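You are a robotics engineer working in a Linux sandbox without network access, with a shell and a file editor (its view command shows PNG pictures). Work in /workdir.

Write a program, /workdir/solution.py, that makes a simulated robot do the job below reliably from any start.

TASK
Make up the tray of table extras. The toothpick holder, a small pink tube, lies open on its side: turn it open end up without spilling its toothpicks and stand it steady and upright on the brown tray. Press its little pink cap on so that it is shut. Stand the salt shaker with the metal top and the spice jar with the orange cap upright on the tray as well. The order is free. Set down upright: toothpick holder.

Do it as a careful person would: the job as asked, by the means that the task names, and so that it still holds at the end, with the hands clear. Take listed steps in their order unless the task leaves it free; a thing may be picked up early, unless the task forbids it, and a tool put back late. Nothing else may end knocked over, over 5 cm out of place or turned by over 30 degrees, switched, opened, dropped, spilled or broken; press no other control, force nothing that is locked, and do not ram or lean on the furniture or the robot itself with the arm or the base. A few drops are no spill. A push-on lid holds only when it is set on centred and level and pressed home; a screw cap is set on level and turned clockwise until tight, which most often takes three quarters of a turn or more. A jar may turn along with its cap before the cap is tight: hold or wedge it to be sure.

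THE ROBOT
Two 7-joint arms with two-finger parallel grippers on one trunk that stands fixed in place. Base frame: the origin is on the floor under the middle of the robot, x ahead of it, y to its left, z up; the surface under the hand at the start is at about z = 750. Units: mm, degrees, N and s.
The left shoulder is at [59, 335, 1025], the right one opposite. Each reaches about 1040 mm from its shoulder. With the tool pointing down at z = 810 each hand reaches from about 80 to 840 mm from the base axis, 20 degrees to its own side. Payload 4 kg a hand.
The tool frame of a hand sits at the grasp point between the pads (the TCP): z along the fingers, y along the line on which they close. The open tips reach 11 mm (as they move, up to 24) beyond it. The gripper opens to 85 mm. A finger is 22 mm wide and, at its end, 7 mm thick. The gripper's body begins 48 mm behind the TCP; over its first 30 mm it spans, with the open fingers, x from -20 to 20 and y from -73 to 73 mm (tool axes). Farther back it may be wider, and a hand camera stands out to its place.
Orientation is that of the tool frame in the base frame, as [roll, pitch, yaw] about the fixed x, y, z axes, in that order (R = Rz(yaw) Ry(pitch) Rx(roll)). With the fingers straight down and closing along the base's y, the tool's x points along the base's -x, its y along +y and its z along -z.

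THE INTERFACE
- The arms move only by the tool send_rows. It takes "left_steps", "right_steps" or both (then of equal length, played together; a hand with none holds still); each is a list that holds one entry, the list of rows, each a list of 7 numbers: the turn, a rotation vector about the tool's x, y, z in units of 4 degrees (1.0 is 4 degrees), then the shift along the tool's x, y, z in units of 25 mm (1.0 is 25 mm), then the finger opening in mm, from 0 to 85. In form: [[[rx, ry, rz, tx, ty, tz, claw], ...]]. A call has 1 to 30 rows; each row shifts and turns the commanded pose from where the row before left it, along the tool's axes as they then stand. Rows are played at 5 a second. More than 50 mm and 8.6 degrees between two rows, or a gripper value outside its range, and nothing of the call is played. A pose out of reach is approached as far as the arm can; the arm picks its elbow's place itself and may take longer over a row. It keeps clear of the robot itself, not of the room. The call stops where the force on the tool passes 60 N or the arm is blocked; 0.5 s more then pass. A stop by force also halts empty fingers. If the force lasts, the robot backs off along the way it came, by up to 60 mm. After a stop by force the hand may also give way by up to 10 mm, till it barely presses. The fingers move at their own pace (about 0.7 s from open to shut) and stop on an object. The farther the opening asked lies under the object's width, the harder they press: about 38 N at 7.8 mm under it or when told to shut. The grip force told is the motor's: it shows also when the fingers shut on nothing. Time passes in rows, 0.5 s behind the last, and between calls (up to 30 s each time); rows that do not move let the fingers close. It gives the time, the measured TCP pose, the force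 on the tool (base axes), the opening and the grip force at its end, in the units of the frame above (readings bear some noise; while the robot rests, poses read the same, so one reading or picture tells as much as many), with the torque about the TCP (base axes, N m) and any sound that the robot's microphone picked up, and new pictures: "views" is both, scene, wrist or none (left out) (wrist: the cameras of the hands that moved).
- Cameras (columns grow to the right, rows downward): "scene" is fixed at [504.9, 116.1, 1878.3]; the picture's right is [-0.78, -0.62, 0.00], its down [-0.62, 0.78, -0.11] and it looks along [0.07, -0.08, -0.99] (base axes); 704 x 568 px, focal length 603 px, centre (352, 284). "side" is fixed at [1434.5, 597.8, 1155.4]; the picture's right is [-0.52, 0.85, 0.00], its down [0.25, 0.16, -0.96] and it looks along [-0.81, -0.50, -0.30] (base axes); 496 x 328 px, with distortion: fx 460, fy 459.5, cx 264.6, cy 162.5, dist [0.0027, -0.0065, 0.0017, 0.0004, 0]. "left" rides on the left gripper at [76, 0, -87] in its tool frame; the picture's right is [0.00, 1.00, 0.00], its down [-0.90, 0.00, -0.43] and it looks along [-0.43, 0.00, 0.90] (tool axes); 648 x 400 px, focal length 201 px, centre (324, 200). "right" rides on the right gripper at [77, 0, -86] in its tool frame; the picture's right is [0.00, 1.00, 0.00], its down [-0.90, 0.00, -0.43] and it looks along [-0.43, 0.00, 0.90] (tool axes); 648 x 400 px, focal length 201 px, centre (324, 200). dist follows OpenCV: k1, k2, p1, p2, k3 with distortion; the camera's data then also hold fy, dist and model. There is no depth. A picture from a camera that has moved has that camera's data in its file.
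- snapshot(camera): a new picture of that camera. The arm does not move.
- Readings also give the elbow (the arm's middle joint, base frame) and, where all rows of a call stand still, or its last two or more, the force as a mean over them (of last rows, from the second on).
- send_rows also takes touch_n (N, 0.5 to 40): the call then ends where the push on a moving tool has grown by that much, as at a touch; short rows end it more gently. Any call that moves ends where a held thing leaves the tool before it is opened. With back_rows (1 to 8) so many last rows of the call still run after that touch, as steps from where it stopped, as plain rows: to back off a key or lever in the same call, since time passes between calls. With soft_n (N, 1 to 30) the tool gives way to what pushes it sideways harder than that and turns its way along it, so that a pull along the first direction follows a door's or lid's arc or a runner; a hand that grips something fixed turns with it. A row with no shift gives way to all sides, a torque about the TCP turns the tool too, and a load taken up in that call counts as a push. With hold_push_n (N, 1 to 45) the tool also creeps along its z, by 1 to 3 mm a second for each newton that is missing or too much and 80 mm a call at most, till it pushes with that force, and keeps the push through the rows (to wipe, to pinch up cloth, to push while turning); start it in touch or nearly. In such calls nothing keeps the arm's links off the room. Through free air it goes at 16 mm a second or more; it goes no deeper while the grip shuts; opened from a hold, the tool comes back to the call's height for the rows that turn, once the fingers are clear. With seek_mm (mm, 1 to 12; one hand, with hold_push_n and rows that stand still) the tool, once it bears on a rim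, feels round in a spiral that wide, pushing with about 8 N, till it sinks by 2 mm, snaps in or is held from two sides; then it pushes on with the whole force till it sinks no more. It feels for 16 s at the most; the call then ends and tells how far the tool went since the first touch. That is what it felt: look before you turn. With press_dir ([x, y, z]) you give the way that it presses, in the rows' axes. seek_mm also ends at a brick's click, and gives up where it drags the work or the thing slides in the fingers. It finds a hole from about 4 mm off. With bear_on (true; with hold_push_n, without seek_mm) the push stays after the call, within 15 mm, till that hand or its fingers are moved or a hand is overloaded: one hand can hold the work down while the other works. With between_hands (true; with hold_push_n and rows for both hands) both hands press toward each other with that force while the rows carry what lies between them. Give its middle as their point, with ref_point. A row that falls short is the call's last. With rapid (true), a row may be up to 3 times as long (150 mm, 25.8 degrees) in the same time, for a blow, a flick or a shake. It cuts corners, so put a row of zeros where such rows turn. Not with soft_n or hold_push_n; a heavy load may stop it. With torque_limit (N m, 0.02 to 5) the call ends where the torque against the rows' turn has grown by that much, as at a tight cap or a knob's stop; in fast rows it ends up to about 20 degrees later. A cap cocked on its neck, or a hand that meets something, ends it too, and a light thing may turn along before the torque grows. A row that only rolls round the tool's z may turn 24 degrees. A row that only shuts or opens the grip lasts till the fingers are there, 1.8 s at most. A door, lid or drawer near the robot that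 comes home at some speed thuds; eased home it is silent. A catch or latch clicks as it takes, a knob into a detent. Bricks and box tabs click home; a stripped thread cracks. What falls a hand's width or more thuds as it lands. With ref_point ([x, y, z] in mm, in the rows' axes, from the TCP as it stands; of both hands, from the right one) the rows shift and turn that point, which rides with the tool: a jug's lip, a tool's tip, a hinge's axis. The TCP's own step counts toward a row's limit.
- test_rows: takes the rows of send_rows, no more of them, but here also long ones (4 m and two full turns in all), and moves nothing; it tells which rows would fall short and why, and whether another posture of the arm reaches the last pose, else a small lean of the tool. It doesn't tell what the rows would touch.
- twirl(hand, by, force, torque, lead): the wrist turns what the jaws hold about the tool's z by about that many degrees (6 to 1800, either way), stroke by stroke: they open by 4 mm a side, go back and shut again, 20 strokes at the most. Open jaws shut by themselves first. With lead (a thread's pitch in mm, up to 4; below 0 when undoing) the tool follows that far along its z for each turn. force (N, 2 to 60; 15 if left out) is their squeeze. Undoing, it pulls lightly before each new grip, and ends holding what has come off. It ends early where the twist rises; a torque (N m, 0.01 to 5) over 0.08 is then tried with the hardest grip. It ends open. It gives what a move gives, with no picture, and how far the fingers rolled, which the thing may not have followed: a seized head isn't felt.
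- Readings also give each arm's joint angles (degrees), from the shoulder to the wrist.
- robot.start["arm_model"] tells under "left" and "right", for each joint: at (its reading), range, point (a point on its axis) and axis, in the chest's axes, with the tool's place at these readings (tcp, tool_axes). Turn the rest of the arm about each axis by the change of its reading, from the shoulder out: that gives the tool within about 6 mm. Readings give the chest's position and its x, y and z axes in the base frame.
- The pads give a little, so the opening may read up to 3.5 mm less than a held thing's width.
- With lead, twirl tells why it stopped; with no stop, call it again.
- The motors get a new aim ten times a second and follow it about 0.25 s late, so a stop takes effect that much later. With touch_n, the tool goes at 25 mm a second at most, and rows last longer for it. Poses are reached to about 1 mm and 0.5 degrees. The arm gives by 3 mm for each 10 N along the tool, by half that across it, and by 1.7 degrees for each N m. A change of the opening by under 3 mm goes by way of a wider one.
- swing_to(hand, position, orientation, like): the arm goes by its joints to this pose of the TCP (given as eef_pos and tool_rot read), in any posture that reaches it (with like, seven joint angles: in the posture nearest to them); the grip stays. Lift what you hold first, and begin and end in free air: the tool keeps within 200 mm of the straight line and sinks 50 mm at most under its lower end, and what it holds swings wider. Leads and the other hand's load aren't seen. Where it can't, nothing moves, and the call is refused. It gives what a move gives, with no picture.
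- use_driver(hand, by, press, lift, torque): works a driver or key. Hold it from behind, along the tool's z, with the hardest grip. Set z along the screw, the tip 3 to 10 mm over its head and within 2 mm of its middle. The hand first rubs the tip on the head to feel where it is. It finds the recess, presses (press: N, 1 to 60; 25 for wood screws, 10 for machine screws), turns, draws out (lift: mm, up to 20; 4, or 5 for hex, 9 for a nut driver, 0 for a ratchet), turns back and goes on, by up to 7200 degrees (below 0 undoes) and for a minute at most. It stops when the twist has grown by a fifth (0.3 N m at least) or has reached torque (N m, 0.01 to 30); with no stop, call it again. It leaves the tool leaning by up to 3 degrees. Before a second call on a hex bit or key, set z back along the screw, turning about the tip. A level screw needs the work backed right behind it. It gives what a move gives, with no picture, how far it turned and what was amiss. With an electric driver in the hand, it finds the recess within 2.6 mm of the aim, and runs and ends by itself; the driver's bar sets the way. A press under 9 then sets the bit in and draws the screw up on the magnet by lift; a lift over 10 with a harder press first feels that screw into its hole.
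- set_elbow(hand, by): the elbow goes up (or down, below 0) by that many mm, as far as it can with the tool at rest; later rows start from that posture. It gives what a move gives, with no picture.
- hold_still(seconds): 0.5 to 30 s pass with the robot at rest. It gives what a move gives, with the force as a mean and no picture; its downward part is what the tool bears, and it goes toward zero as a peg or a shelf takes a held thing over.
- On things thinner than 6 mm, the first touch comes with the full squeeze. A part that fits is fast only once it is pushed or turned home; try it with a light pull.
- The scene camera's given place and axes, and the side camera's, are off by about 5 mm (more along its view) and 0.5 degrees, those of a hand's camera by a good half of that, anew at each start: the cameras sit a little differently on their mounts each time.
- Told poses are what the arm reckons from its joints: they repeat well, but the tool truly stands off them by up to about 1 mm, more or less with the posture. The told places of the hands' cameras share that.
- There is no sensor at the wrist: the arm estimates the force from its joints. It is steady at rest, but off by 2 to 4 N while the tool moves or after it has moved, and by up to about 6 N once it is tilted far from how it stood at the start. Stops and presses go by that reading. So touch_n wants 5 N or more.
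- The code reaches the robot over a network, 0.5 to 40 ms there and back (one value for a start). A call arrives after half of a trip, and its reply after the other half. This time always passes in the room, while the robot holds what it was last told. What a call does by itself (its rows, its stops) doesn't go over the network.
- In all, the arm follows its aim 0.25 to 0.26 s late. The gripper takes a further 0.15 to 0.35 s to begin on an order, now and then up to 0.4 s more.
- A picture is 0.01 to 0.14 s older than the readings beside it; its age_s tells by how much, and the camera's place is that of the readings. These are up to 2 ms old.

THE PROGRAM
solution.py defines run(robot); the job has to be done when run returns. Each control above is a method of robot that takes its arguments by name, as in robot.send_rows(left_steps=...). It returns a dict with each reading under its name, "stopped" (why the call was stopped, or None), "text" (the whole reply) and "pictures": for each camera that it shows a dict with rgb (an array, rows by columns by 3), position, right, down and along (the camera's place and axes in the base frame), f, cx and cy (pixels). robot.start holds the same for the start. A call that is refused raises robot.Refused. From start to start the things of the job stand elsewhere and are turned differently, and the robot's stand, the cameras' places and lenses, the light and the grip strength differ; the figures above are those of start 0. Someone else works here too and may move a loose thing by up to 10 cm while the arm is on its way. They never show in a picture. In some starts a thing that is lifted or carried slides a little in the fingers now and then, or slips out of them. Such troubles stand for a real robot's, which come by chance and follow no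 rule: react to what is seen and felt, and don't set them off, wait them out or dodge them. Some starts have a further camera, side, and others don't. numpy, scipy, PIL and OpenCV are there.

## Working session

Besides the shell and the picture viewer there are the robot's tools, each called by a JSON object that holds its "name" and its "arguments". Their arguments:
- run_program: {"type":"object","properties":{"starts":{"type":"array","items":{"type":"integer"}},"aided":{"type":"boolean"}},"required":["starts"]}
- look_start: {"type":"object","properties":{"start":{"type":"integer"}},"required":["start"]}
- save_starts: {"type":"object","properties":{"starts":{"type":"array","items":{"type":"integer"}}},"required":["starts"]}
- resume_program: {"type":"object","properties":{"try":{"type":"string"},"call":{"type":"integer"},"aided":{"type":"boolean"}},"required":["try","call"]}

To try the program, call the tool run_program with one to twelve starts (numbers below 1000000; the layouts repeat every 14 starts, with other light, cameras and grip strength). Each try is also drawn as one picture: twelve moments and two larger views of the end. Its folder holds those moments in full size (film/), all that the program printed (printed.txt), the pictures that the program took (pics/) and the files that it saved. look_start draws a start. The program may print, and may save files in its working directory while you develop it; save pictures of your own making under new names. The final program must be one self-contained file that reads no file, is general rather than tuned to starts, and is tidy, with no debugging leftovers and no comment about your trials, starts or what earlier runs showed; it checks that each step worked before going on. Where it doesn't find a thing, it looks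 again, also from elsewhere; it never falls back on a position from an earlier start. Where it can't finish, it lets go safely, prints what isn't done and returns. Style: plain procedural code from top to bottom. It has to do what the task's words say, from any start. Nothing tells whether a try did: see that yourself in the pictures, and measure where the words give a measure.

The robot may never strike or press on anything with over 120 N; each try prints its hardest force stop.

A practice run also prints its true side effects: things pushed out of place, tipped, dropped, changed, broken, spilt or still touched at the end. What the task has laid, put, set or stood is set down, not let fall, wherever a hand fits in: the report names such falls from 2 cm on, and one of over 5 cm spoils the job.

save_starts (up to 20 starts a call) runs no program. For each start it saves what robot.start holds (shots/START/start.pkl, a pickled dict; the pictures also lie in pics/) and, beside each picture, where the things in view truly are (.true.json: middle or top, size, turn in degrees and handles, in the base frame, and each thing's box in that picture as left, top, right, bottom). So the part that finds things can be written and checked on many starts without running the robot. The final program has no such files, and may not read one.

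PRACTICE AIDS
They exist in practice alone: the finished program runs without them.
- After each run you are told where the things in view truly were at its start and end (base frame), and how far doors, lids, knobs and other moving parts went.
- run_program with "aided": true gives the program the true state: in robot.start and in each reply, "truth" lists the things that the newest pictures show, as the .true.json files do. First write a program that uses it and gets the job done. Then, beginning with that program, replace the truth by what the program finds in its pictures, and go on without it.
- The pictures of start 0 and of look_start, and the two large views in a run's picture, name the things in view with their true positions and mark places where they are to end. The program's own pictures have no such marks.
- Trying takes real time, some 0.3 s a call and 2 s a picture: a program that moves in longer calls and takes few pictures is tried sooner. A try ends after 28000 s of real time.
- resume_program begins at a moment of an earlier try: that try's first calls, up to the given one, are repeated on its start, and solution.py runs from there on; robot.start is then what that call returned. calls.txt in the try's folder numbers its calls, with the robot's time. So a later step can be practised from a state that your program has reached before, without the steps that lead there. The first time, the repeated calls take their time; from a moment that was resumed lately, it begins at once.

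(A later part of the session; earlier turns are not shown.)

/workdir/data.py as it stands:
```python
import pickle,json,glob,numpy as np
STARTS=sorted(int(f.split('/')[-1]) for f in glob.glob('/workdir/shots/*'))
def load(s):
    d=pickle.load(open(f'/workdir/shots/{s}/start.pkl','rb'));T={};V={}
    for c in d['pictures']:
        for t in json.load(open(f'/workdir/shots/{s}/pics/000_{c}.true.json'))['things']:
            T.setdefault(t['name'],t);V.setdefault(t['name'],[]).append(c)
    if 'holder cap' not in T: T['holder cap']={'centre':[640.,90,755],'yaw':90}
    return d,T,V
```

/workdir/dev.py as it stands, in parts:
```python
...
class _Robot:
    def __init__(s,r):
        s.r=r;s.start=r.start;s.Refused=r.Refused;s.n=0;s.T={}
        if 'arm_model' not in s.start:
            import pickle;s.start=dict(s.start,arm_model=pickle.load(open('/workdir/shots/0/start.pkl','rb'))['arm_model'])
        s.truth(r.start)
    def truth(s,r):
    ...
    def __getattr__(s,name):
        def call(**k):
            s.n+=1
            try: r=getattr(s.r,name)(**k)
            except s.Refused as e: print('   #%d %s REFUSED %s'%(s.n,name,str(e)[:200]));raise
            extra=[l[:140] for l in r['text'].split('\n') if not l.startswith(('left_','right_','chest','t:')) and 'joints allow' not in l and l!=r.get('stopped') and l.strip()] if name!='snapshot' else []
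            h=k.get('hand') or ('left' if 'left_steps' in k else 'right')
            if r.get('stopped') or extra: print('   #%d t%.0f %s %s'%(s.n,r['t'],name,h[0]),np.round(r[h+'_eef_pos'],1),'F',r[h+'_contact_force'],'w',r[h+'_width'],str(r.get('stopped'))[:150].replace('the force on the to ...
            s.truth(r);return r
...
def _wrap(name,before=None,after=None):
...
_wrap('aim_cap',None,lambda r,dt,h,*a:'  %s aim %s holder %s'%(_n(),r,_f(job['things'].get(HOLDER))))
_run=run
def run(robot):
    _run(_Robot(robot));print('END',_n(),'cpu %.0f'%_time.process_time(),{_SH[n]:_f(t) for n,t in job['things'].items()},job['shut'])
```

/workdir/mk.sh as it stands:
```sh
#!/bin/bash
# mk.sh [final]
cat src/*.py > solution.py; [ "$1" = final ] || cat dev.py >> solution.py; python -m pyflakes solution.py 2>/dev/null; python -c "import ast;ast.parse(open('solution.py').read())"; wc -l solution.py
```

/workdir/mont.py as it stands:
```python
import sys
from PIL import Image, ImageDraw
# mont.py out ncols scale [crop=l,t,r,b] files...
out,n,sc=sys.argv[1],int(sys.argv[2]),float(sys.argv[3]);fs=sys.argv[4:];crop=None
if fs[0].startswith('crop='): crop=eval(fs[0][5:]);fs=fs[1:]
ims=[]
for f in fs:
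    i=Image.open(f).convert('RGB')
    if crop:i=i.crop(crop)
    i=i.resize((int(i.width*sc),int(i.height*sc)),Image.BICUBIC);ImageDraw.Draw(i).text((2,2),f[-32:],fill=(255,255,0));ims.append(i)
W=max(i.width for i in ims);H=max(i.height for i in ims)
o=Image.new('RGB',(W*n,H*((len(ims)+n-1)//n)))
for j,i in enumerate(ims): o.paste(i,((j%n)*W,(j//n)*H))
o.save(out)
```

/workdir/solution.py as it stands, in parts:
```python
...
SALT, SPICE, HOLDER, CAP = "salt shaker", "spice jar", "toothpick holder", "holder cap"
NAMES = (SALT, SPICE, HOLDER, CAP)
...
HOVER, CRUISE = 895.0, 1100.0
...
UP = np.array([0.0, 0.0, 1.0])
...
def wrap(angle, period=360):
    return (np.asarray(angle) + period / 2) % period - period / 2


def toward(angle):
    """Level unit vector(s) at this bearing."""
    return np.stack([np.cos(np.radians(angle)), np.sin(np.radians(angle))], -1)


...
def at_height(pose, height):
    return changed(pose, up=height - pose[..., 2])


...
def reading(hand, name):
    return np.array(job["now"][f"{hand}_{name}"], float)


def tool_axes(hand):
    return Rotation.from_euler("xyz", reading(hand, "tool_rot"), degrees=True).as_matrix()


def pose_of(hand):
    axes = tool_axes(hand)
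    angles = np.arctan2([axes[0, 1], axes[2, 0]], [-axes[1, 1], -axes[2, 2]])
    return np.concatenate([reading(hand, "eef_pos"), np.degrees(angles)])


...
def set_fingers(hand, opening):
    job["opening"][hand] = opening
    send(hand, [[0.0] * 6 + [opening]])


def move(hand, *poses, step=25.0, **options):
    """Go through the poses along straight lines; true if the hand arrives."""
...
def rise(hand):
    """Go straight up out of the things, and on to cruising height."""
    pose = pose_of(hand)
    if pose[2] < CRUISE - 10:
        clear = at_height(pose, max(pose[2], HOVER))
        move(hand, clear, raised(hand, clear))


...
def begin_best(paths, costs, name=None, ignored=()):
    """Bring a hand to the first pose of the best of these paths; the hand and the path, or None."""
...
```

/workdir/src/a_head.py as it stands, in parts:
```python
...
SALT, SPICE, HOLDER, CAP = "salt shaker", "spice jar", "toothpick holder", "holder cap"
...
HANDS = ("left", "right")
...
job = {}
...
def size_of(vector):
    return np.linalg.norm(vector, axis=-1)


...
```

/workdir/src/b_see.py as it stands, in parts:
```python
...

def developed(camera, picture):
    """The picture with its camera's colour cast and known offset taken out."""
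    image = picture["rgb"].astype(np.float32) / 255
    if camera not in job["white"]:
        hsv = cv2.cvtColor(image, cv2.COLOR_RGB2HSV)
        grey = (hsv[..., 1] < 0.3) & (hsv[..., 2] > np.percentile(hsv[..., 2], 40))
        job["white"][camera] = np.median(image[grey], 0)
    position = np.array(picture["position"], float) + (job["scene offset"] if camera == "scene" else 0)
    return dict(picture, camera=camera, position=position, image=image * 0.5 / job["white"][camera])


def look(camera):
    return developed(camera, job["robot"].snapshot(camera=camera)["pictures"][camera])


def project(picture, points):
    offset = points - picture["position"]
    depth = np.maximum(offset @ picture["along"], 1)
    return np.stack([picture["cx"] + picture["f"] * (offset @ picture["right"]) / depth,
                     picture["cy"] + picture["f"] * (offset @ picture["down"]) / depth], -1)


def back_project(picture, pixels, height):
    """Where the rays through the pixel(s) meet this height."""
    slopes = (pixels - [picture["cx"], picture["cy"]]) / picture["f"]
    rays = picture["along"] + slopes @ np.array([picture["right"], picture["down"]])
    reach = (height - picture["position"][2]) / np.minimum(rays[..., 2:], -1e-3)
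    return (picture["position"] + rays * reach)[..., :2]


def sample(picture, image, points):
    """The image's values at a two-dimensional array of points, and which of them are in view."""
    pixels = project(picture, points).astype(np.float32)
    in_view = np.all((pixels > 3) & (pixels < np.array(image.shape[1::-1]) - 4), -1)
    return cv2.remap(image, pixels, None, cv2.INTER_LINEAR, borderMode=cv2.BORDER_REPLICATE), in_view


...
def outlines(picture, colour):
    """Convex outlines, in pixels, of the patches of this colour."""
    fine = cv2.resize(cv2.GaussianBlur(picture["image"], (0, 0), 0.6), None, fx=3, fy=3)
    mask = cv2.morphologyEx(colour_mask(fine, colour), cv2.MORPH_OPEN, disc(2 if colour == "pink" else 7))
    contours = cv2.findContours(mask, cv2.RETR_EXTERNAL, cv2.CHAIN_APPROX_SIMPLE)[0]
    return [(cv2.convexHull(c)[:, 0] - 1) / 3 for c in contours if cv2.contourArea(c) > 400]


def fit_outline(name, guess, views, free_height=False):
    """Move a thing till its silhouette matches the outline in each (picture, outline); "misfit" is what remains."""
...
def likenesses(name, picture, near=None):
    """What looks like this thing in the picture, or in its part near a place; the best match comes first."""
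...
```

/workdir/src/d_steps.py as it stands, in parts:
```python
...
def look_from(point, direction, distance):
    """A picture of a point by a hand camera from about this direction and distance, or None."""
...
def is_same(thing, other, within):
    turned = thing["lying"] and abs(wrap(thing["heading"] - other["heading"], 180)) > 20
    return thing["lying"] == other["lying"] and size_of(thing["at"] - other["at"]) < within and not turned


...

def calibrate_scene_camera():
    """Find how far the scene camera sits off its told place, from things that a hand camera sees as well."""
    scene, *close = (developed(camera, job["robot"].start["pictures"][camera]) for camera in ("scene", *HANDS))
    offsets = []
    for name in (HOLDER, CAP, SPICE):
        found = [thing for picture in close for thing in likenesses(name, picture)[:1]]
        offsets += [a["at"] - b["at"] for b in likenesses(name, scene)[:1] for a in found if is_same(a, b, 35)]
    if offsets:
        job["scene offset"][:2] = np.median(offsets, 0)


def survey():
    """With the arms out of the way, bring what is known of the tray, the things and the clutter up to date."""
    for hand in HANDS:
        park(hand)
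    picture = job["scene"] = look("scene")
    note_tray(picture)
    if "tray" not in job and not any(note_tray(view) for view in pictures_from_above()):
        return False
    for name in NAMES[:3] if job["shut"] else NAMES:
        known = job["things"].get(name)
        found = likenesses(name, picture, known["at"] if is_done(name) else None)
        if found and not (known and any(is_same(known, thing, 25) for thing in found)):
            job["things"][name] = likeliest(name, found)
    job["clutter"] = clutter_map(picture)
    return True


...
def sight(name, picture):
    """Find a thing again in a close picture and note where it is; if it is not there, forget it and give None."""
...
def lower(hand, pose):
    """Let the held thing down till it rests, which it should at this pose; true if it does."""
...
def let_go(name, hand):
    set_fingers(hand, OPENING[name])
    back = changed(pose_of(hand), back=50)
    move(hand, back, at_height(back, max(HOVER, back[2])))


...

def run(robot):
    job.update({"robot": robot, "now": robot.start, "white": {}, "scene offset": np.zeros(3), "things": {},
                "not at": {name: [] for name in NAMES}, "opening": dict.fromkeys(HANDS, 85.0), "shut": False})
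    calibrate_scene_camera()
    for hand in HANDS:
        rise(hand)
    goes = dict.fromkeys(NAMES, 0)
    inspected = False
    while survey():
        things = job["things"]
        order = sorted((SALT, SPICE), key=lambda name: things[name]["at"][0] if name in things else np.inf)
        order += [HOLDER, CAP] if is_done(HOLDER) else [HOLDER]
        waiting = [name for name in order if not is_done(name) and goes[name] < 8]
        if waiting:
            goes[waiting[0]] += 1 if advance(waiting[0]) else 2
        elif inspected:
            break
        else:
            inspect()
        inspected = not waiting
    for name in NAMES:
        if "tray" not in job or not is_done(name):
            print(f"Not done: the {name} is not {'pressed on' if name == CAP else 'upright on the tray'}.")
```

```bash
cd /workdir; cut -c1-190 runs/010_start2/printed.txt | head -70
```

```text
      TRUE holder (429.0, -161.0, 764.0, 90) -45.0
      TRUE tray (505.0, 202.0, 761.0, 0) 82.0
      TRUE salt (781.0, 38.0, 794.0, 0) 65.0
      TRUE spice (940.0, 239.0, 800.0, 0) -173.0
      TRUE cap (610.0, -140.0, 755.0, 0) -90.0
  tray [510. 200.] h82 m0.93 r0.0
#9 t23 ADVANCE salt [784.  31.] h0 m0.05 r0.0
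  rated 392 ok 3.0s cost 6.2 r q[30, 42, 2, 46, 7, 56, -14] pick [784, 31, 804, 17, 37] put [581, 310, 808, 61, 37] lift 36
  #13 t34 sight salt [775.5  40.5] h0 m0.07 r0.0
  #15 t36 sight salt [776.   39.5] h0 m0.08 r0.0
      TRUE salt (780.0, 42.0, 794.0, 0) 67.0
  #17 t41 pick_up True [776.7  39.9 803.5  16.9  36.4] w 38.4
      TRUE salt (582.0, 314.0, 832.0, 0) 111.0
      TRUE salt (582.0, 314.0, 830.0, 0) 111.0
   #20 t52 send_rows r [580.8 310.  807.4] F [2.3, -1.9, 2.3] w 38.4 stopped in row 27 (right hand): dF by as much as was asked; the commanded pose now lies on the row's line, as far along a
      TRUE salt (582.0, 314.0, 798.0, 0) 111.0
  #23 t55 sight salt [573.8 309. ] h0 m0.49 r0.0
#26 t60 ADVANCE spice [945.6 231.1] h4 m0.47 r0.0
  rated 167 ok 1.6s cost 22.0 l q[20, 52, 5, 46, 55, 40, -71] pick [946, 231, 814, 22, 64] put [581, 206, 818, 54, 64] lift 36
  #31 t73 sight spice [941.1 238.2] h48 m0.92 r-0.0
  #33 t76 sight spice [941.3 238.5] h2 m1.08 r-0.0
  #35 t80 pick_up True [942.3 238.3 814.6  21.9  64.1] w 41.3
      TRUE spice (579.0, 206.0, 835.0, 0) -143.0
   #38 t91 send_rows l [581.  205.7 822.6] F [-0.8, 0.8, 0.9] w 41.3 stopped in row 22 (left hand): dF by as much as was asked; the commanded pose now lies on the row's line, as far along as
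      TRUE spice (579.0, 204.0, 804.0, 2) -142.0
   #39 t93 send_rows l [580.7 206.1 822.6] F [-1.5, -0.1, -0.4] w 41.3 stopped in row 4 (left hand): dF by as much as was asked; the commanded pose now lies on the row's line, as far along a
  #42 t96 sight spice [579.8 203.2] h-8 m1.13 r0.0
#47 t107 ADVANCE holder [ 430.8 -163.8] LYING h44 m0.60 r-0.0
  rated 119 ok 0.3s cost 3.0 l q[75, 30, 5, 59, 10, 76, -40] pick [301, -226, 897, -33, 19] put [301, -226, 897, -33, 19] lift 0
   #51 swing_to REFUSED it found no way there; nothing moved
  #51 t115 SWING FAILED
   #53 swing_to REFUSED it found no way there; nothing moved
  #53 t116 SWING FAILED
   #55 swing_to REFUSED it found no way there; nothing moved
  #55 t117 SWING FAILED
  rated 127 ok 0.3s cost 2.2 l q[2, 44, -37, 51, -12, 83, 78] pick [568, -15, 887, -105, 38] put [568, -15, 887, -105, 38] lift 0
  #60 t127 sight holder [ 429.5 -161. ] LYING h46 m0.24 r-0.0
  face_shade h226 0.90
  rated 89 ok 1.1s cost 4.0 r q[19, 46, -15, 46, -33, 101, 102] pick [480, 84, 782, 136, 45] put [460, 103, 798, 136, -45] lift 20
  rated 345 ok 3.0s cost 20.2 l q[46, 38, 11, 47, -28, 98, 93] pick [433, -157, 778, 586, 21] put [498, 83, 782, 670, 21] lift 70
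  #65 t140 sight holder [ 429.3 -160.9] LYING h404 m0.37 r-0.0
  #67 t144 sight holder [ 429.3 -160.4] LYING h405 m0.36 r-0.0
  #69 t148 pick_up True [ 432.7 -156.9  778.5 -134.6   21.3] w 28.8
      TRUE holder (504.0, 77.0, 835.0, 82) -16.0
      TRUE holder (502.0, 79.0, 835.0, 90) 43.0
      TRUE holder (501.0, 79.0, 799.0, 90) 42.0
   #73 t162 send_rows l [498.5  82.1 781.5] F [0.1, 0.3, 1.3] w 28.8 stopped in row 24 (left hand): dF by as much as was asked; the commanded pose now lies on the row's line, as far along as
      TRUE holder (502.0, 78.0, 769.0, 90) 42.0
      TRUE holder (504.0, 79.0, 769.0, 90) -141.0
  #76 t165 sight holder [503.   78.2] LYING h491 m0.45 r0.0
#80 t174 ADVANCE holder [503.   78.2] LYING h491 m0.45 r0.0
  rated 1 ok 0.0s cost 3.6 r q[16, 46, -15, 46, -34, 100, 101] pick [512, 68, 782, 491, 45] put [494, 88, 798, 491, -45] lift 20
  #86 t187 sight holder [501.4  72.1] LYING h490 m0.38 r0.0
  #88 t190 sight holder [500.7  72.9] LYING h490 m0.34 r0.0
      TRUE holder (499.0, 76.0, 768.0, 90) 41.0
  #90 t195 pick_up True [509.8  62.3 782.  130.3  45. ] w 28.8
      TRUE holder (503.0, 79.0, 797.0, 0) -47.0
   #93 t203 send_rows r [493.9  87.9 801.2] F [1.4, -2.1, 0.1] w 28.8 stopped in row 12 (right hand): dF by as much as was asked; the commanded pose now lies on the row's line, as far along 
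      TRUE holder (503.0, 78.0, 785.0, 0) -47.0
  #96 t205 sight holder [503.8  70. ] h405 m0.38 r0.0
#101 t216 ADVANCE cap [ 612.2 -145. ] h0 m0.27 r-0.0
  rated 18 ok 0.1s cost 4.9 r q[22, 36, 10, 46, -6, 98, -15] pick [612, -145, 778, 0, 0] put [504, 70, 841, 45, 0] lift 91
  #106 t226 sight cap [ 605.4 -136. ] h2 m0.22 r0.0
  #108 t229 sight cap [ 605.3 -136.5] h1 m0.16 r0.0
      TRUE cap (610.0, -136.0, 755.0, 0) -90.0
  #110 t233 pick_up True [ 605.2 -137.2  777.9    0.6   -0.2] w 28.8
   #111 t237 send_rows r [518.6  39.9 867.5] F [0.5, 0.2, 0.6] w 0.0 stopped in row 17 (right hand): the held thing left the tool; the commanded pose is now the measured one 
      TRUE cap (596.0, 28.0, 759.0, 179) 29.0
#117 t247 ADVANCE cap [599.8  22.6] h30 m0.34 r0.0
  rated 0 ok 0.0s 
```

View /workdir/runs/010_start2/film.png

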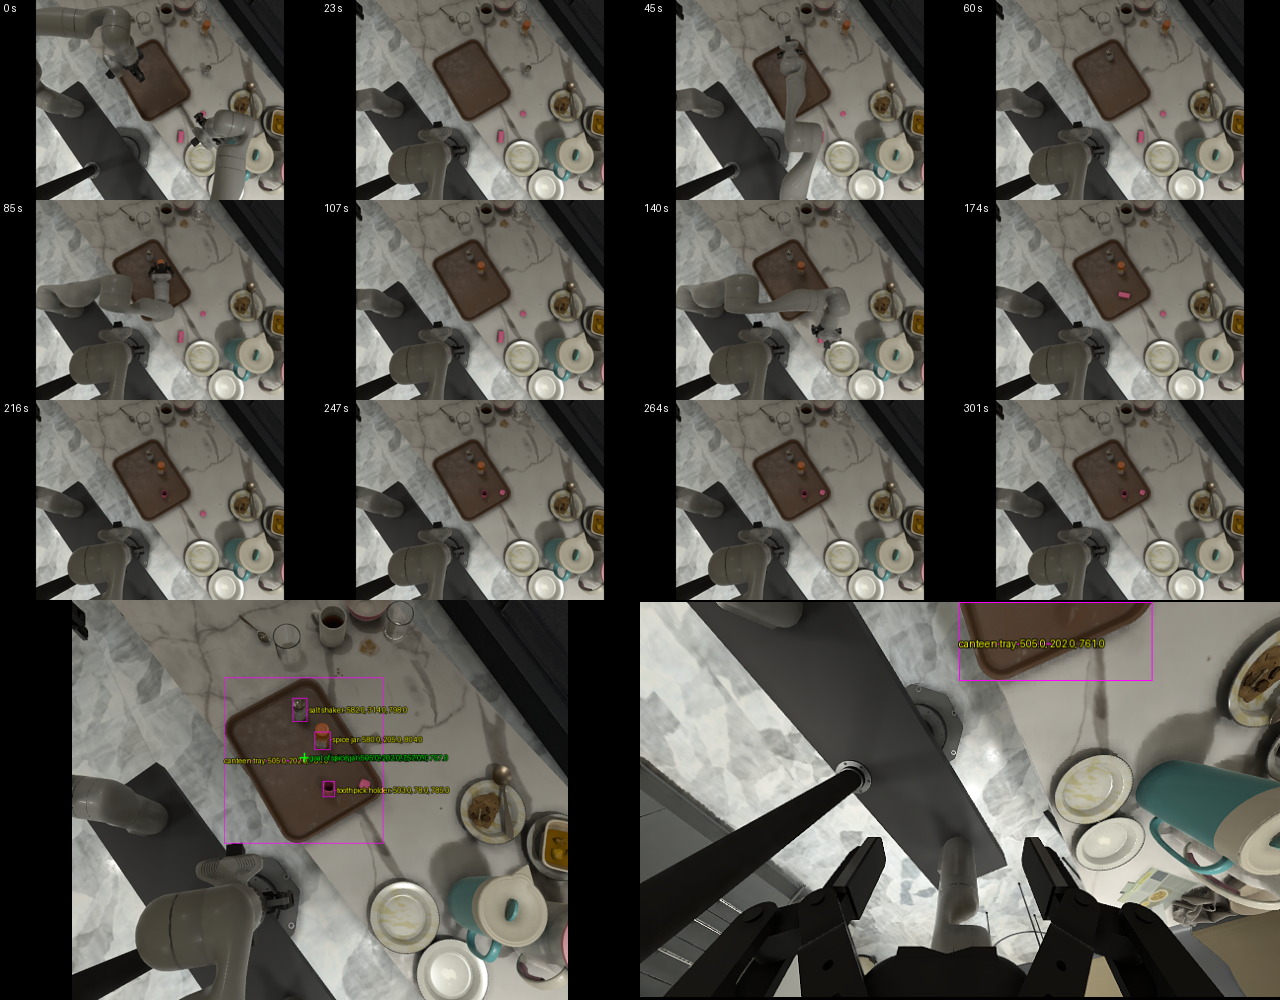

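```bash
cd /workdir; ls runs/010_start2/pics/*.png | xargs -n1 basename | tr '\n' ' '; rm -f v/m.png; P=runs/010_start2/pics; python mont.py v/m.png 3 0.9 $P/023_right.png $P/130_left.png $P/142_right.png $P/060_left.png $P/137_right.png $P/096_right.png; cat > t11.py <<'E'
from data import *
exec(open('src/a_head.py').read()+open('src/b_see.py').read())
ims=[]
for s in (0,1,2,3,4,5):
  d,T,V=load(s)
  for c in HANDS:
    P=d['pictures'][c];R=Rotation.from_euler('xyz',d[c+'_tool_rot'],degrees=True).as_matrix();p=np.array(d[c+'_eef_pos'])
    P={k:(np.array(v,float) if k in('position','right','down','along') else v) for k,v in P.items()}
    im=cv2.resize((255*(P['rgb']/255.)**.6).astype(np.uint8),None,fx=3,fy=3,interpolation=cv2.INTER_CUBIC)
    w=d[c+'_width']/2
    for sg in(1,-1):
        pts=np.array([[11,w+7,-10],[11,w+7,11],[11,w,11],[-11,w,11],[-11,w,-25]])*[1,sg,1]
        cv2.polylines(im,[(project(P,p+pts@R.T)*3+1).astype(np.int32)],False,(255,0,0),1)
    ims.append(im[190*3:320*3,210*3:440*3])
cv2.imwrite('v/m2.png',np.vstack([np.hstack(ims[i:i+2]) for i in range(0,6,2)])[...,::-1])
E
python t11.py
```

```text
000_left.png 000_right.png 000_scene.png 000_side.png 012_scene.png 018_right.png 020_right.png 031_right.png 035_scene.png 042_left.png 044_left.png 056_left.png 063_scene.png 078_left.png 085_left.png 087_left.png 098_left.png 103_scene.png 110_right.png 112_right.png 122_right.png 127_scene.png 132_right.png 135_right.png 145_scene.png 147_scene.png 149_scene.png 151_scene.png 153_scene.png 158_left.png 166_right.png 172_right.png 175_scene.png Traceback (most recent call last):
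  File "/workdir/mont.py", line 8, in <module>
    i=Image.open(f).convert('RGB')
      ~~~~~~~~~~^^^
    fp = builtins.open(filename, "rb")
FileNotFoundError: [Errno 2] No such file or directory: 'runs/010_start2/pics/023_right.png'
```

View /workdir/v/m.png

```text
The path /workdir/v/m.png does not exist. Please provide a valid path.
```

View /workdir/v/m2.png

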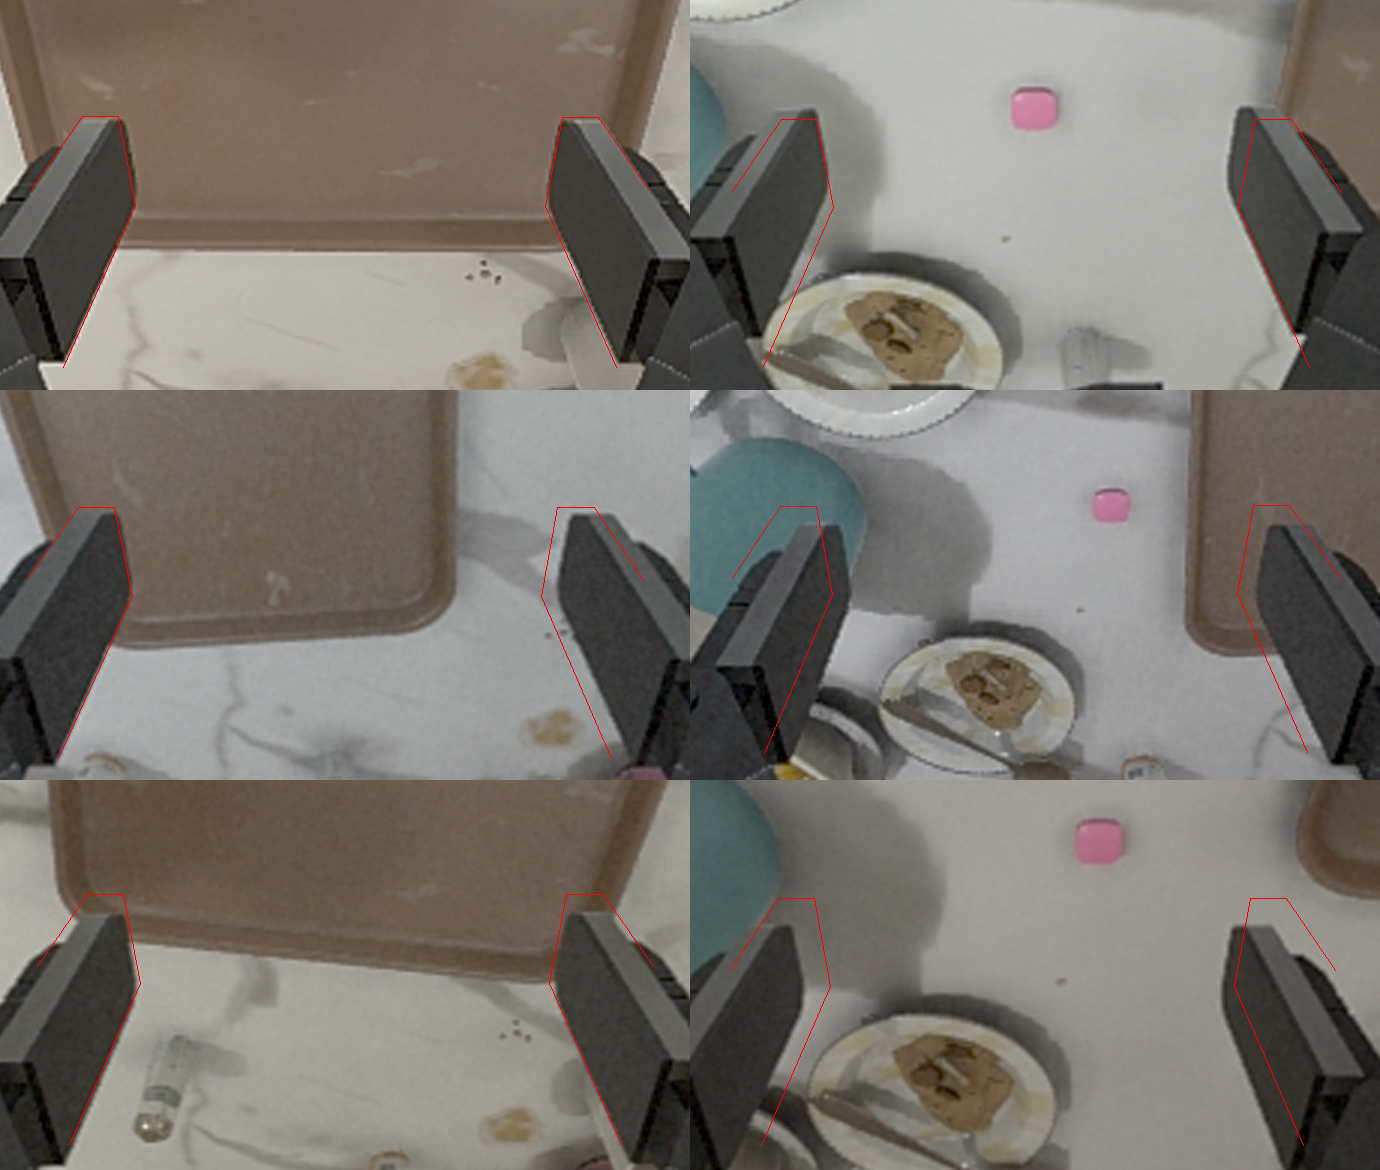

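```bash
cd /workdir; rm -f v/m.png; P=runs/010_start2/pics; python mont.py v/m.png 3 0.9 $P/031_right.png $P/158_left.png $P/172_right.png $P/078_left.png $P/166_right.png $P/122_right.png; cat > t11.py <<'E'
from data import *
exec(open('src/a_head.py').read()+open('src/b_see.py').read())
np.set_printoptions(precision=2,suppress=True,linewidth=170)
def mount_offset(picture,tcp,axes,width):
    inner = width / 2
    corners = np.array([[11, inner + 7, 4], [11, inner + 7, 11], [11, inner, 11], [-11, inner, 11], [-11, inner, -22]])
    outward = np.array([[0, 1, 0], [0, 0, 1], [0, -1, 0], [-1, 0, 0]])
    edge = np.vstack([np.linspace(a, b, 12)[1:-1] for a, b in zip(corners, corners[1:])])
    outward = np.repeat(outward, 10, 0)
    edge, outward = (np.vstack([half, half * [1, -1, 1]]) for half in (edge, outward))
    shade = np.log(cv2.GaussianBlur(picture["image"].mean(-1), (0, 0), 0.7) + 0.03)
    best = np.zeros(3)
    for step in (1.0, 0.2):
        offsets = best + step * np.array(list(itertools.product(range(-10, 11), repeat=3)))
        outside, inside = (sample(picture, shade, tcp + (edge + side * outward - offsets[:, None]) @ axes.T)[0] for side in (1, -1))
        score=np.tanh((outside - inside) / 0.4).mean(1)
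        best = offsets[score.argmax()]
    return best,score.max()
def one(s):
    d,T,V=load(s);job.clear();job.update(white={},shut=False,things={});job['scene offset']=np.zeros(3);out=[]
    for c in HANDS:
        P=developed(c,d['pictures'][c]);R=Rotation.from_euler('xyz',d[c+'_tool_rot'],degrees=True).as_matrix();p=np.array(d[c+'_eef_pos'])
        o,sc=mount_offset(P,p,R,d[c+'_width'])
        row=[s,*o,sc]+[np.nan]*4
        Q=dict(P,position=P['position']+R@o)
        tc=np.array(T[CAP]['centre'][:2]);a=likenesses(CAP,P,tc);b=likenesses(CAP,Q,tc)
        if a and b and size_of(tc-P['position'][:2])<300: row[5:]=[*(a[0]['at']-tc),*(b[0]['at']-tc)]
        out.append(row)
    return out
from multiprocessing import Pool
cv2.setNumThreads(1)
A=np.vstack(Pool(2).map(one,STARTS))
print('mean',np.nanmean(A,0));print('std',np.nanstd(A,0));print('min',np.nanmin(A,0));print('max',np.nanmax(A,0))
print(A[np.argsort(A[:,4])[:8]])
E
OMP_NUM_THREADS=1 python t11.py
```

```text
mean [30.5   0.6   0.02  2.55  0.69 -0.25 -0.75 -2.34 -1.  ]
std [19.33  2.98  1.93  3.86  0.13  2.89  2.53  1.65  1.45]
min [ 0.   -6.2  -5.   -8.8   0.42 -6.1  -6.21 -9.08 -3.65]
max [82.    7.6   4.6  11.6   0.96  5.75  4.94  0.82  2.88]
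[[24.    5.4  -0.6  -7.2   0.42   nan   nan   nan   nan]
 [50.    3.2   1.4  -3.2   0.44   nan   nan   nan   nan]
 [ 0.    7.2  -0.2  -2.8   0.45   nan   nan   nan   nan]
 [36.    4.4  -3.   -3.6   0.45  2.62  2.56  0.09  0.15]
 [ 8.   -6.2  -1.    3.8   0.45   nan   nan   nan   nan]
 [52.    6.4  -0.2  -4.2   0.46   nan   nan   nan   nan]
 [53.    1.   -1.    2.    0.46  0.38  0.51 -1.81 -0.77]
 [14.    1.   -0.6  -4.    0.48   nan   nan   nan   nan]]
```

View /workdir/v/m.png

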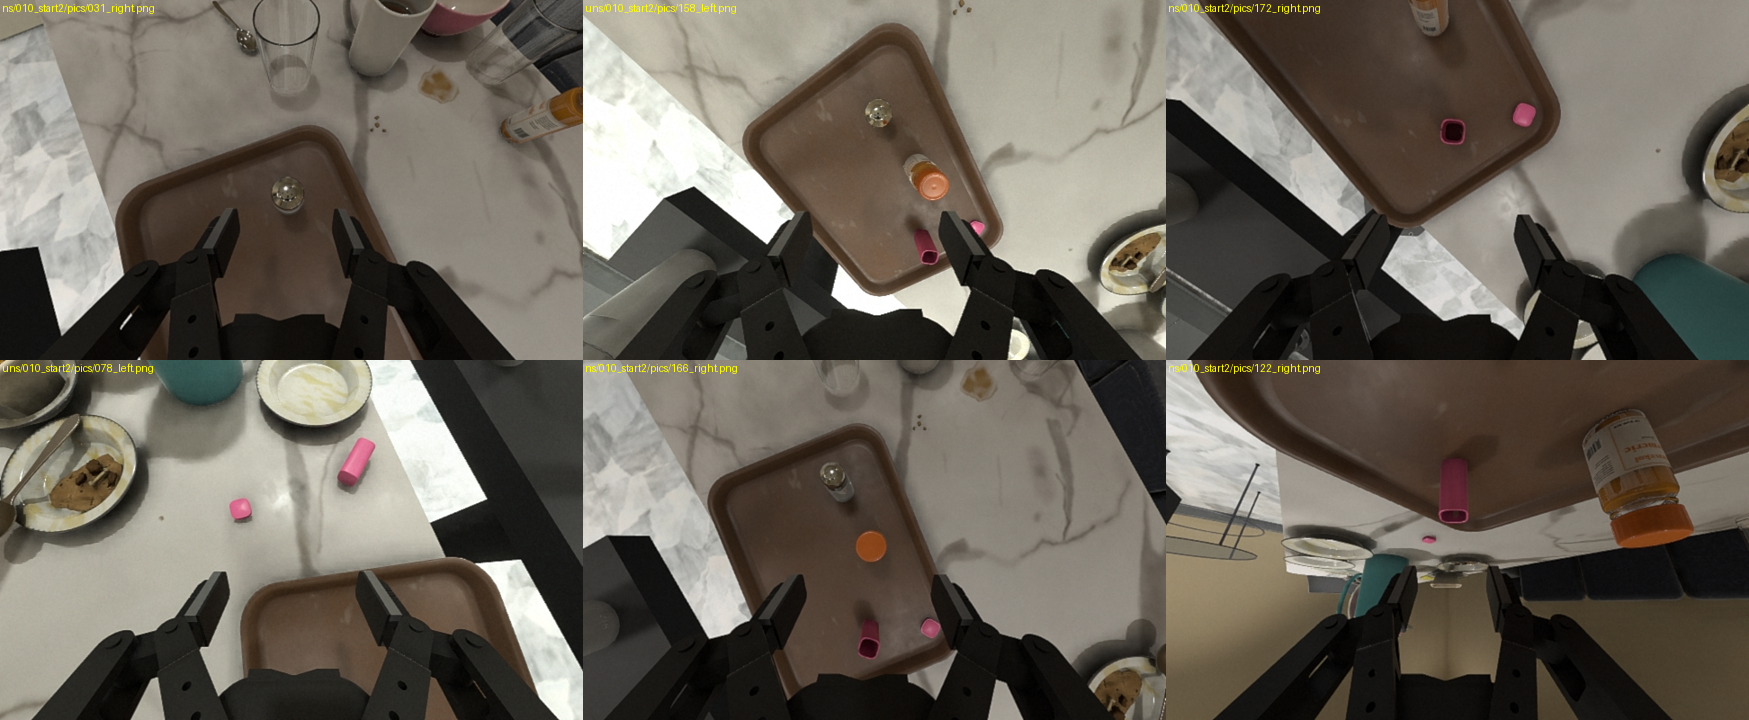

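```bash
cd /workdir; cat > t12.py <<'E'
from data import *
exec(open('src/a_head.py').read()+open('src/b_see.py').read())
np.set_printoptions(precision=2,suppress=True,linewidth=170)
D=[]
for s in STARTS:
    d,T,V=load(s);job.clear();job.update(white={},shut=False,things={});job['scene offset']=np.zeros(3)
    for c in HANDS:
        P=developed(c,d['pictures'][c]);R=Rotation.from_euler('xyz',d[c+'_tool_rot'],degrees=True).as_matrix();p=np.array(d[c+'_eef_pos'])
        shade=np.log(cv2.GaussianBlur(P["image"].mean(-1), (0, 0), 0.7) + 0.03)
        tc=np.array(T[CAP]['centre'][:2]);ol=None
        if size_of(tc-P['position'][:2])<300:
            e=project(P,np.array([*tc,757.]));ol=[o for o in outlines(P,'pink') if size_of(o.mean(0)-e)<15]
        del P['image'],P['rgb']
        D.append((P,p,R,shade,tc,ol))
G=np.array(list(itertools.product(range(-5,6),repeat=3)))
def off(P,tcp,axes,shade,m,prior):
    inner,tip,th,hw,ln=m
    corners = np.array([[hw, inner + th, tip-7], [hw, inner + th, tip], [hw, inner, tip], [-hw, inner, tip], [-hw, inner, tip-ln]])
    outward = np.array([[0, 1, 0], [0, 0, 1.2], [0, -1, 0], [-1, -1, 0]])
    edge = np.vstack([np.linspace(a, b, 12)[1:-1] for a, b in zip(corners, corners[1:])])
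    outward = np.repeat(outward, 10, 0)*.8
    edge, outward = (np.vstack([half, half * [1, -1, 1]]) for half in (edge, outward))
    best = np.zeros(3)
    for step in (1.6, 0.5,0.15):
        offsets = best + step * G
        outside, inside = (sample(P, shade, tcp + (edge + side * outward - offsets[:, None]) @ axes.T)[0] for side in (1, -1))
        score=np.tanh((outside - inside) / 0.6).mean(1)-prior*(offsets**2).sum(1)
        best = offsets[score.argmax()]
    return best,score.max()
def ev(m,prior=0.0003):
    O=[];E=[]
    for P,p,R,shade,tc,ol in D:
        o,sc=off(P,p,R,shade,m,prior);O.append([*o,sc])
        if ol: E.append(fit_outline(CAP,dict(at=tc,heading=0,lying=False),[(dict(P,position=P['position']+R@o),ol[0])])['at']-tc)
    return '%s %s mean %s std %s err mean %s std %s max %s'%(m,prior,np.mean(O,0),np.std(O,0),np.mean(E,0),np.std(E,0),np.abs(E).max(0))
from multiprocessing import Pool
cv2.setNumThreads(1)
for r in Pool(2).starmap(ev,[((42.6,11,7,11,33),),((43.3,11,6,11,33),),((43.3,11,7,11,33),),((43.3,11,6.3,10.5,33),),((43.3,10,6.3,11,33),),((43.3,11,6.3,11,33),0),((43.3,11,6.3,11,33),0.001),((42.8,11,6.3,10.5,33),),((42.8,10,6.3,10.5,33),),((42.8,10,6.3,10,33),)]):print(r)
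E
OMP_NUM_THREADS=1 python t12.py
```

```text
(42.6, 11, 7, 11, 33) 0.0003 mean [0.87 0.09 2.17 0.63] std [2.62 1.9  3.37 0.12] err mean [-2.48 -0.92] std [1.55 1.31] max [9.08 3.2 ]
(43.3, 11, 6, 11, 33) 0.0003 mean [1.38 0.12 1.32 0.6 ] std [2.61 1.79 3.38 0.1 ] err mean [-2.56 -0.8 ] std [1.53 1.1 ] max [9.06 2.66]
(43.3, 11, 7, 11, 33) 0.0003 mean [1.92 0.1  0.85 0.64] std [2.62 1.91 3.48 0.12] err mean [-2.75 -0.85] std [1.49 1.13] max [9.13 3.3 ]
(43.3, 11, 6.3, 10.5, 33) 0.0003 mean [1.35 0.1  0.93 0.63] std [2.64 1.8  3.38 0.1 ] err mean [-2.3 -0.8] std [1.47 1.1 ] max [8.67 2.8 ]
(43.3, 10, 6.3, 11, 33) 0.0003 mean [1.52 0.12 0.2  0.61] std [2.59 1.83 3.33 0.11] err mean [-2.1  -0.74] std [1.49 1.05] max [8.5  2.88]
(43.3, 11, 6.3, 11, 33) 0 mean [1.56 0.07 1.16 0.62] std [2.65 1.83 3.46 0.11] err mean [-2.66 -0.83] std [1.5  1.11] max [9.18 2.68]
(43.3, 11, 6.3, 11, 33) 0.001 mean [1.54 0.11 1.16 0.59] std [2.54 1.82 3.2  0.11] err mean [-2.64 -0.81] std [1.51 1.09] max [9.07 2.68]
(42.8, 11, 6.3, 10.5, 33) 0.0003 mean [0.54 0.1  2.06 0.63] std [2.62 1.77 3.33 0.1 ] err mean [-2.12 -0.9 ] std [1.51 1.18] max [8.69 3.03]
(42.8, 10, 6.3, 10.5, 33) 0.0003 mean [0.56 0.12 1.04 0.63] std [2.62 1.8  3.35 0.1 ] err mean [-1.59 -0.8 ] std [1.48 1.11] max [7.97 2.96]
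(42.8, 10, 6.3, 10, 33) 0.0003 mean [0.3  0.09 0.82 0.64] std [2.64 1.77 3.39 0.1 ] err mean [-1.17 -0.79] std [1.47 1.14] max [7.49 3.48]
```

```bash
cd /workdir; sed -i 's/^for r in Pool.*/for r in Pool(2).starmap(ev,[((42.8,9,6.3,10,33),),((42.8,9,7,10,30),),((42.6,8.5,7,10,30),),((42.6,9,7,10.5,30),),((42.6,8,7,10.5,30),),((42.6,8,7,11,30),)]):print(r)/' t12.py; OMP_NUM_THREADS=1 python t12.py
```

```text
(42.8, 9, 6.3, 10, 33) 0.0003 mean [ 0.28  0.08 -0.16  0.64] std [2.65 1.78 3.41 0.1 ] err mean [-0.61 -0.73] std [1.44 1.1 ] max [6.78 3.65]
(42.8, 9, 7, 10, 30) 0.0003 mean [ 0.55  0.1  -0.36  0.67] std [2.63 1.78 3.35 0.11] err mean [-0.73 -0.71] std [1.43 1.08] max [6.99 3.7 ]
(42.6, 8.5, 7, 10, 30) 0.0003 mean [ 0.23  0.11 -0.41  0.67] std [2.61 1.77 3.32 0.11] err mean [-0.38 -0.72] std [1.45 1.08] max [6.67 3.7 ]
(42.6, 9, 7, 10.5, 30) 0.0003 mean [0.52 0.12 0.38 0.66] std [2.53 1.76 3.28 0.12] err mean [-1.03 -0.8 ] std [1.48 1.11] max [7.41 3.61]
(42.6, 8, 7, 10.5, 30) 0.0003 mean [ 0.56  0.1  -0.67  0.66] std [2.58 1.83 3.43 0.12] err mean [-0.54 -0.67] std [1.42 1.12] max [6.61 3.81]
(42.6, 8, 7, 11, 30) 0.0003 mean [ 0.75  0.15 -0.44  0.63] std [2.61 1.86 3.46 0.12] err mean [-0.8  -0.65] std [1.54 1.17] max [7.08 3.72]
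```

```bash
cd /workdir; python - <<'E'
import re
s=open('src/b_see.py').read()
s=s.replace('''    position = np.array(picture["position"], float) + (job["scene offset"] if camera == "scene" else 0)
    return dict(picture, camera=camera, position=position, image=image * 0.5 / job["white"][camera])
''','''    position = picture["position"] + job["mount offset"].get(camera, np.zeros(3)) @ camera_axes(picture)
    return dict(picture, camera=camera, position=position, image=image * 0.5 / job["white"][camera])
''')
s=s.replace('''def developed(camera, picture):
    """The picture with its camera's colour cast and known offset taken out."""''','''def camera_axes(picture):
    return np.array([picture["right"], picture["down"], picture["along"]])


def developed(camera, picture):
    """The picture with its camera's colour cast and mounting error taken out."""''')
s=s.replace("slopes @ np.array([picture[\"right\"], picture[\"down\"]])","slopes @ camera_axes(picture)[:2]")
open('src/b_see.py','w').write(s)
s=open('src/d_steps.py').read()
a=s.index("def calibrate_scene_camera");b=s.index("def survey")
s=s[:a]+'''def calibrate_hand_camera(hand):
    """Find how far a hand camera sits off its told place, from the outline of the open fingertips in its picture."""
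    picture = developed(hand, job["now"]["pictures"][hand])
    inner = reading(hand, "width") / 2
    corners = np.array([[10, inner + 7, 1.5], [10, inner + 7, 8.5], [10, inner, 8.5], [-10, inner, 8.5],
                        [-10, inner, -21.5]])
    edge = np.vstack([np.linspace(start, end, 12)[1:-1] for start, end in zip(corners, corners[1:])])
    outward = np.repeat([[0, 0.8, 0], [0, 0, 1], [0, -0.8, 0], [-0.8, -0.8, 0]], 10, 0)
    edge, outward = (np.vstack([half, half * [1, -1, 1]]) @ tool_axes(hand).T for half in (edge, outward))
    shade = np.log(cv2.GaussianBlur(picture["image"].mean(-1), (0, 0), 0.7) + 0.03)
    best = np.zeros(3)
    for step in (1.6, 0.5, 0.15):
        offsets = best + step * np.array(list(itertools.product(range(-5, 6), repeat=3)))
        points = reading(hand, "eef_pos") + edge - offsets[:, None]
        contrast = sample(picture, shade, points + outward)[0] - sample(picture, shade, points - outward)[0]
        best = offsets[np.argmax(np.tanh(contrast / 0.6).mean(1) - 0.0003 * size_of(offsets) ** 2)]
    job["mount offset"][hand] = camera_axes(picture) @ best


def calibrate_scene_camera():
    """Find how far the scene camera sits off its told place, from things that a hand camera sees as well."""
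    scene, *close = (developed(camera, job["now"]["pictures"][camera]) for camera in ("scene", *HANDS))
    offsets = []
    for name in (HOLDER, CAP, SPICE):
        found = [thing for picture in close for thing in likenesses(name, picture)[:1]]
        offsets += [a["at"] - b["at"] for b in likenesses(name, scene)[:1] for a in found if is_same(a, b, 35)]
    if offsets:
        job["mount offset"]["scene"] = camera_axes(scene)[:, :2] @ np.median(offsets, 0)


'''+s[b:]
s=s.replace('''def run(robot):
    job.update({"robot": robot, "now": robot.start, "white": {}, "scene offset": np.zeros(3), "things": {},
                "not at": {name: [] for name in NAMES}, "opening": dict.fromkeys(HANDS, 85.0), "shut": False})
    calibrate_scene_camera()
    for hand in HANDS:
        rise(hand)
''','''def get_ready(robot):
    job.update({"robot": robot, "now": robot.start, "white": {}, "mount offset": {}, "things": {},
                "not at": {name: [] for name in NAMES}, "opening": dict.fromkeys(HANDS, 85.0), "shut": False})
    for hand in HANDS:
        calibrate_hand_camera(hand)
    calibrate_scene_camera()


def run(robot):
    get_ready(robot)
    for hand in HANDS:
        rise(hand)
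''')
open('src/d_steps.py','w').write(s)
s=open('dev.py').read()
s=s.replace('''        if 'arm_model' not in s.start:
            import pickle;s.start=dict(s.start,arm_model=pickle.load(open('/workdir/shots/0/start.pkl','rb'))['arm_model'])
''','''        import pickle,os;s.resumed=None
        if 'arm_model' not in s.start:
            s.resumed=r.start;key=r.snapshot(camera='scene')['pictures']['scene']['position']
            s.start=pickle.load(open('/workdir/starts/%.0f_%.0f_%.0f.pkl'%tuple(key),'rb'))
        else:
            f='/workdir/starts/%.0f_%.0f_%.0f.pkl'%tuple(r.start['pictures']['scene']['position'])
            try: pickle.dump(dict(r.start),open(f,'wb'))
            except Exception as e: print('no save',e)
''')
s=s.replace("_run=run\n","""def _resume(r,dt,robot):
    if robot.resumed:
        job['now']=robot.resumed
        for h in HANDS: job['opening'][h]=0. if robot.resumed[h+'_gripper_force']>5 else min(85.,robot.resumed[h+'_width'])
    return '  mount '+str(job['mount offset'])
_wrap('get_ready',None,_resume)
_run=run
""")
s=s.replace("[:150].replace('the force on the tool changed','dF')",".split(';')[0][:110].replace('the force on the tool changed by as much as was asked','touch')")
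open('dev.py','w').write(s)
import pickle,glob,os
os.makedirs('starts',exist_ok=True)
for f in glob.glob('shots/*/start.pkl'):
    d=pickle.load(open(f,'rb'));os.system('ln -sf /workdir/%s starts/%.0f_%.0f_%.0f.pkl'%(f,*d['pictures']['scene']['position']))
E
sed -i "s/            try: pickle.dump(dict(r.start),open(f,'wb'))/            try: os.path.exists(f) or pickle.dump(dict(r.start),open(f,'wb'))/" dev.py
sed -i "s/job\['scene offset'\]=np.zeros(3)/job['mount offset']={}/" t7.py t9.py t10.py
cat > x1.py <<'E'


def T(n=CAP):
    r=job['robot'].snapshot(camera='scene');t=[t for t in r['truth'] if t['name']==n][0];print('   T',n,t['centre'],t.get('tilt'),t.get('yaw'));return t
def run(robot):
    get_ready(_Robot(robot));survey();h='right'
    c=job['things'][CAP]['at']
    p=look_from(np.array([*c,760]),UP,200);sight(CAP,p);c=job['things'][CAP]['at']
    hand,path=begin_best(np.array([[[*c,HOVER,25.,0]]]),np.zeros(1));h=hand;print(h)
    set_fingers(h,38.)
    move(h,np.array([*c,830,25.,0]));sight(CAP,look(h));c=job['things'][CAP]['at']
    move(h,np.array([*c,800,25.,0]));sight(CAP,look(h));c=job['things'][CAP]['at']
    move(h,np.array([*c,781,25.,0]),step=2,touch_n=8);look(h);print(pose_of(h))
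    set_fingers(h,0.);print('w',reading(h,'width'));look(h)
    spot=np.array([450,150.]);move(h,np.array([*c,815,25.,0]),np.array([590,90,815,25.,0]),np.array([570,130,815,25.,0]),np.array([*spot+[0,20],815,25.,0]));lower(h,np.array([*spot+[0,20],782,25.,0]));let_go(CAP,h)
    c=np.array(T()['centre'][:2]);job['things'][CAP]['at']=c
    for d,z,l in((0,830,0),(0,800,0),(-60,800,0),(-76,830,0),(0,810,45),(0,800,-40)):
        move(h,np.array([*(c+d*toward(25)),z,25.,l]));sight(CAP,look(h))
    # round or square?
    y=job['things'][CAP]['heading'];y=25+wrap(y+45-25,90);set_fingers(h,50.)
    move(h,np.array([*c,820,y,0]),np.array([*c,782,y,0]));set_fingers(h,0.);print('w at 45',reading(h,'width'));T();set_fingers(h,45.);move(h,np.array([*c,850,y,0]))
    # rim profile
    set_fingers(h,0.);tr=np.array([505,202.]);u=toward(82+90)
    move(h,np.array([*(tr+u*120),810,82,0]))
    for d in(120,128,134,140,146,152,158):
        move(h,np.array([*(tr+u*(d-11)),803,82-90,0]));move(h,np.array([*(tr+u*(d-11)),770,82-90,0]),step=1.5,touch_n=6);print('edge at',160-d,'inside; tip z',pose_of(h)[2]-23.6)
        move(h,at_height(pose_of(h),803))
E
./mk.sh; cat x1.py >> solution.py
```

```text
1069 solution.py
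```

{"name": "resume_program", "arguments": {"try": "010_start2", "call": 117, "aided": true}}

```text
start 2: the program crashed; ended at 255 s after 0 calls; force stops 0; side effects: none; picture: runs/011_start2/film.png
truly, at the start (base frame, mm): toothpick holder middle [429.0, -161.0, 764.0], turned -45.0 degrees; canteen tray middle [505.0, 202.0, 761.0], turned 82.0 degrees; salt shaker middle [781.0, 38.0, 794.0], turned 65.0 degrees; spice jar middle [940.0, 239.0, 800.0], turned -173.0 degrees; jug lid middle [632.0, -402.0, 970.0], turned 28.0 degrees; holder cap middle [610.0, -140.0, 755.0], turned -90.0 degrees; curry plate middle [446.0, -317.0, 764.0], turned -50.0 degrees; water jug middle [610.0, -414.0, 859.0], turned 28.0 degrees; chicken scrap middle [780.0, -232.0, 765.0], turned -117.0 degrees; chicken bone middle [795.0, -239.0, 766.0], turned -142.0 degrees; chicken scrap middle [801.0, -259.0, 767.0], turned -70.0 degrees; flatbread piece middle [815.0, -242.0, 758.0]; chicken scrap middle [822.0, -245.0, 765.0], turned -105.0 degrees; bread plate middle [825.0, -255.0, 764.0], turned -80.0 degrees; yoghurt plate middle [446.0, -505.0, 764.0], turned -15.0 degrees; jug lid middle [701.0, -570.0, 997.0], turned 2.0 degrees
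truly, at the end (base frame, mm): toothpick holder middle [503.0, 79.0, 785.0], turned -49.0 degrees; canteen tray middle [505.0, 202.0, 761.0], turned 82.0 degrees; salt shaker middle [582.0, 314.0, 798.0], turned 111.0 degrees; spice jar middle [580.0, 205.0, 804.0], turned -142.0 degrees
Traceback (most recent call last):
  File "solution.py", line 1075, in run
    get_ready(_Robot(robot));survey();h='right'
              ~~~~~~^^^^^^^
  File "solution.py", line 1019, in __init__
    f='/workdir/starts/%.0f_%.0f_%.0f.pkl'%tuple(r.start['pictures']['scene']['position'])
                                                 ~~~~~~~~~~~~~~~~~~~^^^^^^^^^
KeyError: 'scene'
```

```bash
cd /workdir; sed -i "s/        if 'arm_model' not in s.start:/        if s.start['t']>0.5:/" dev.py; ./mk.sh; cat x1.py >> solution.py
```

```text
1069 solution.py
```

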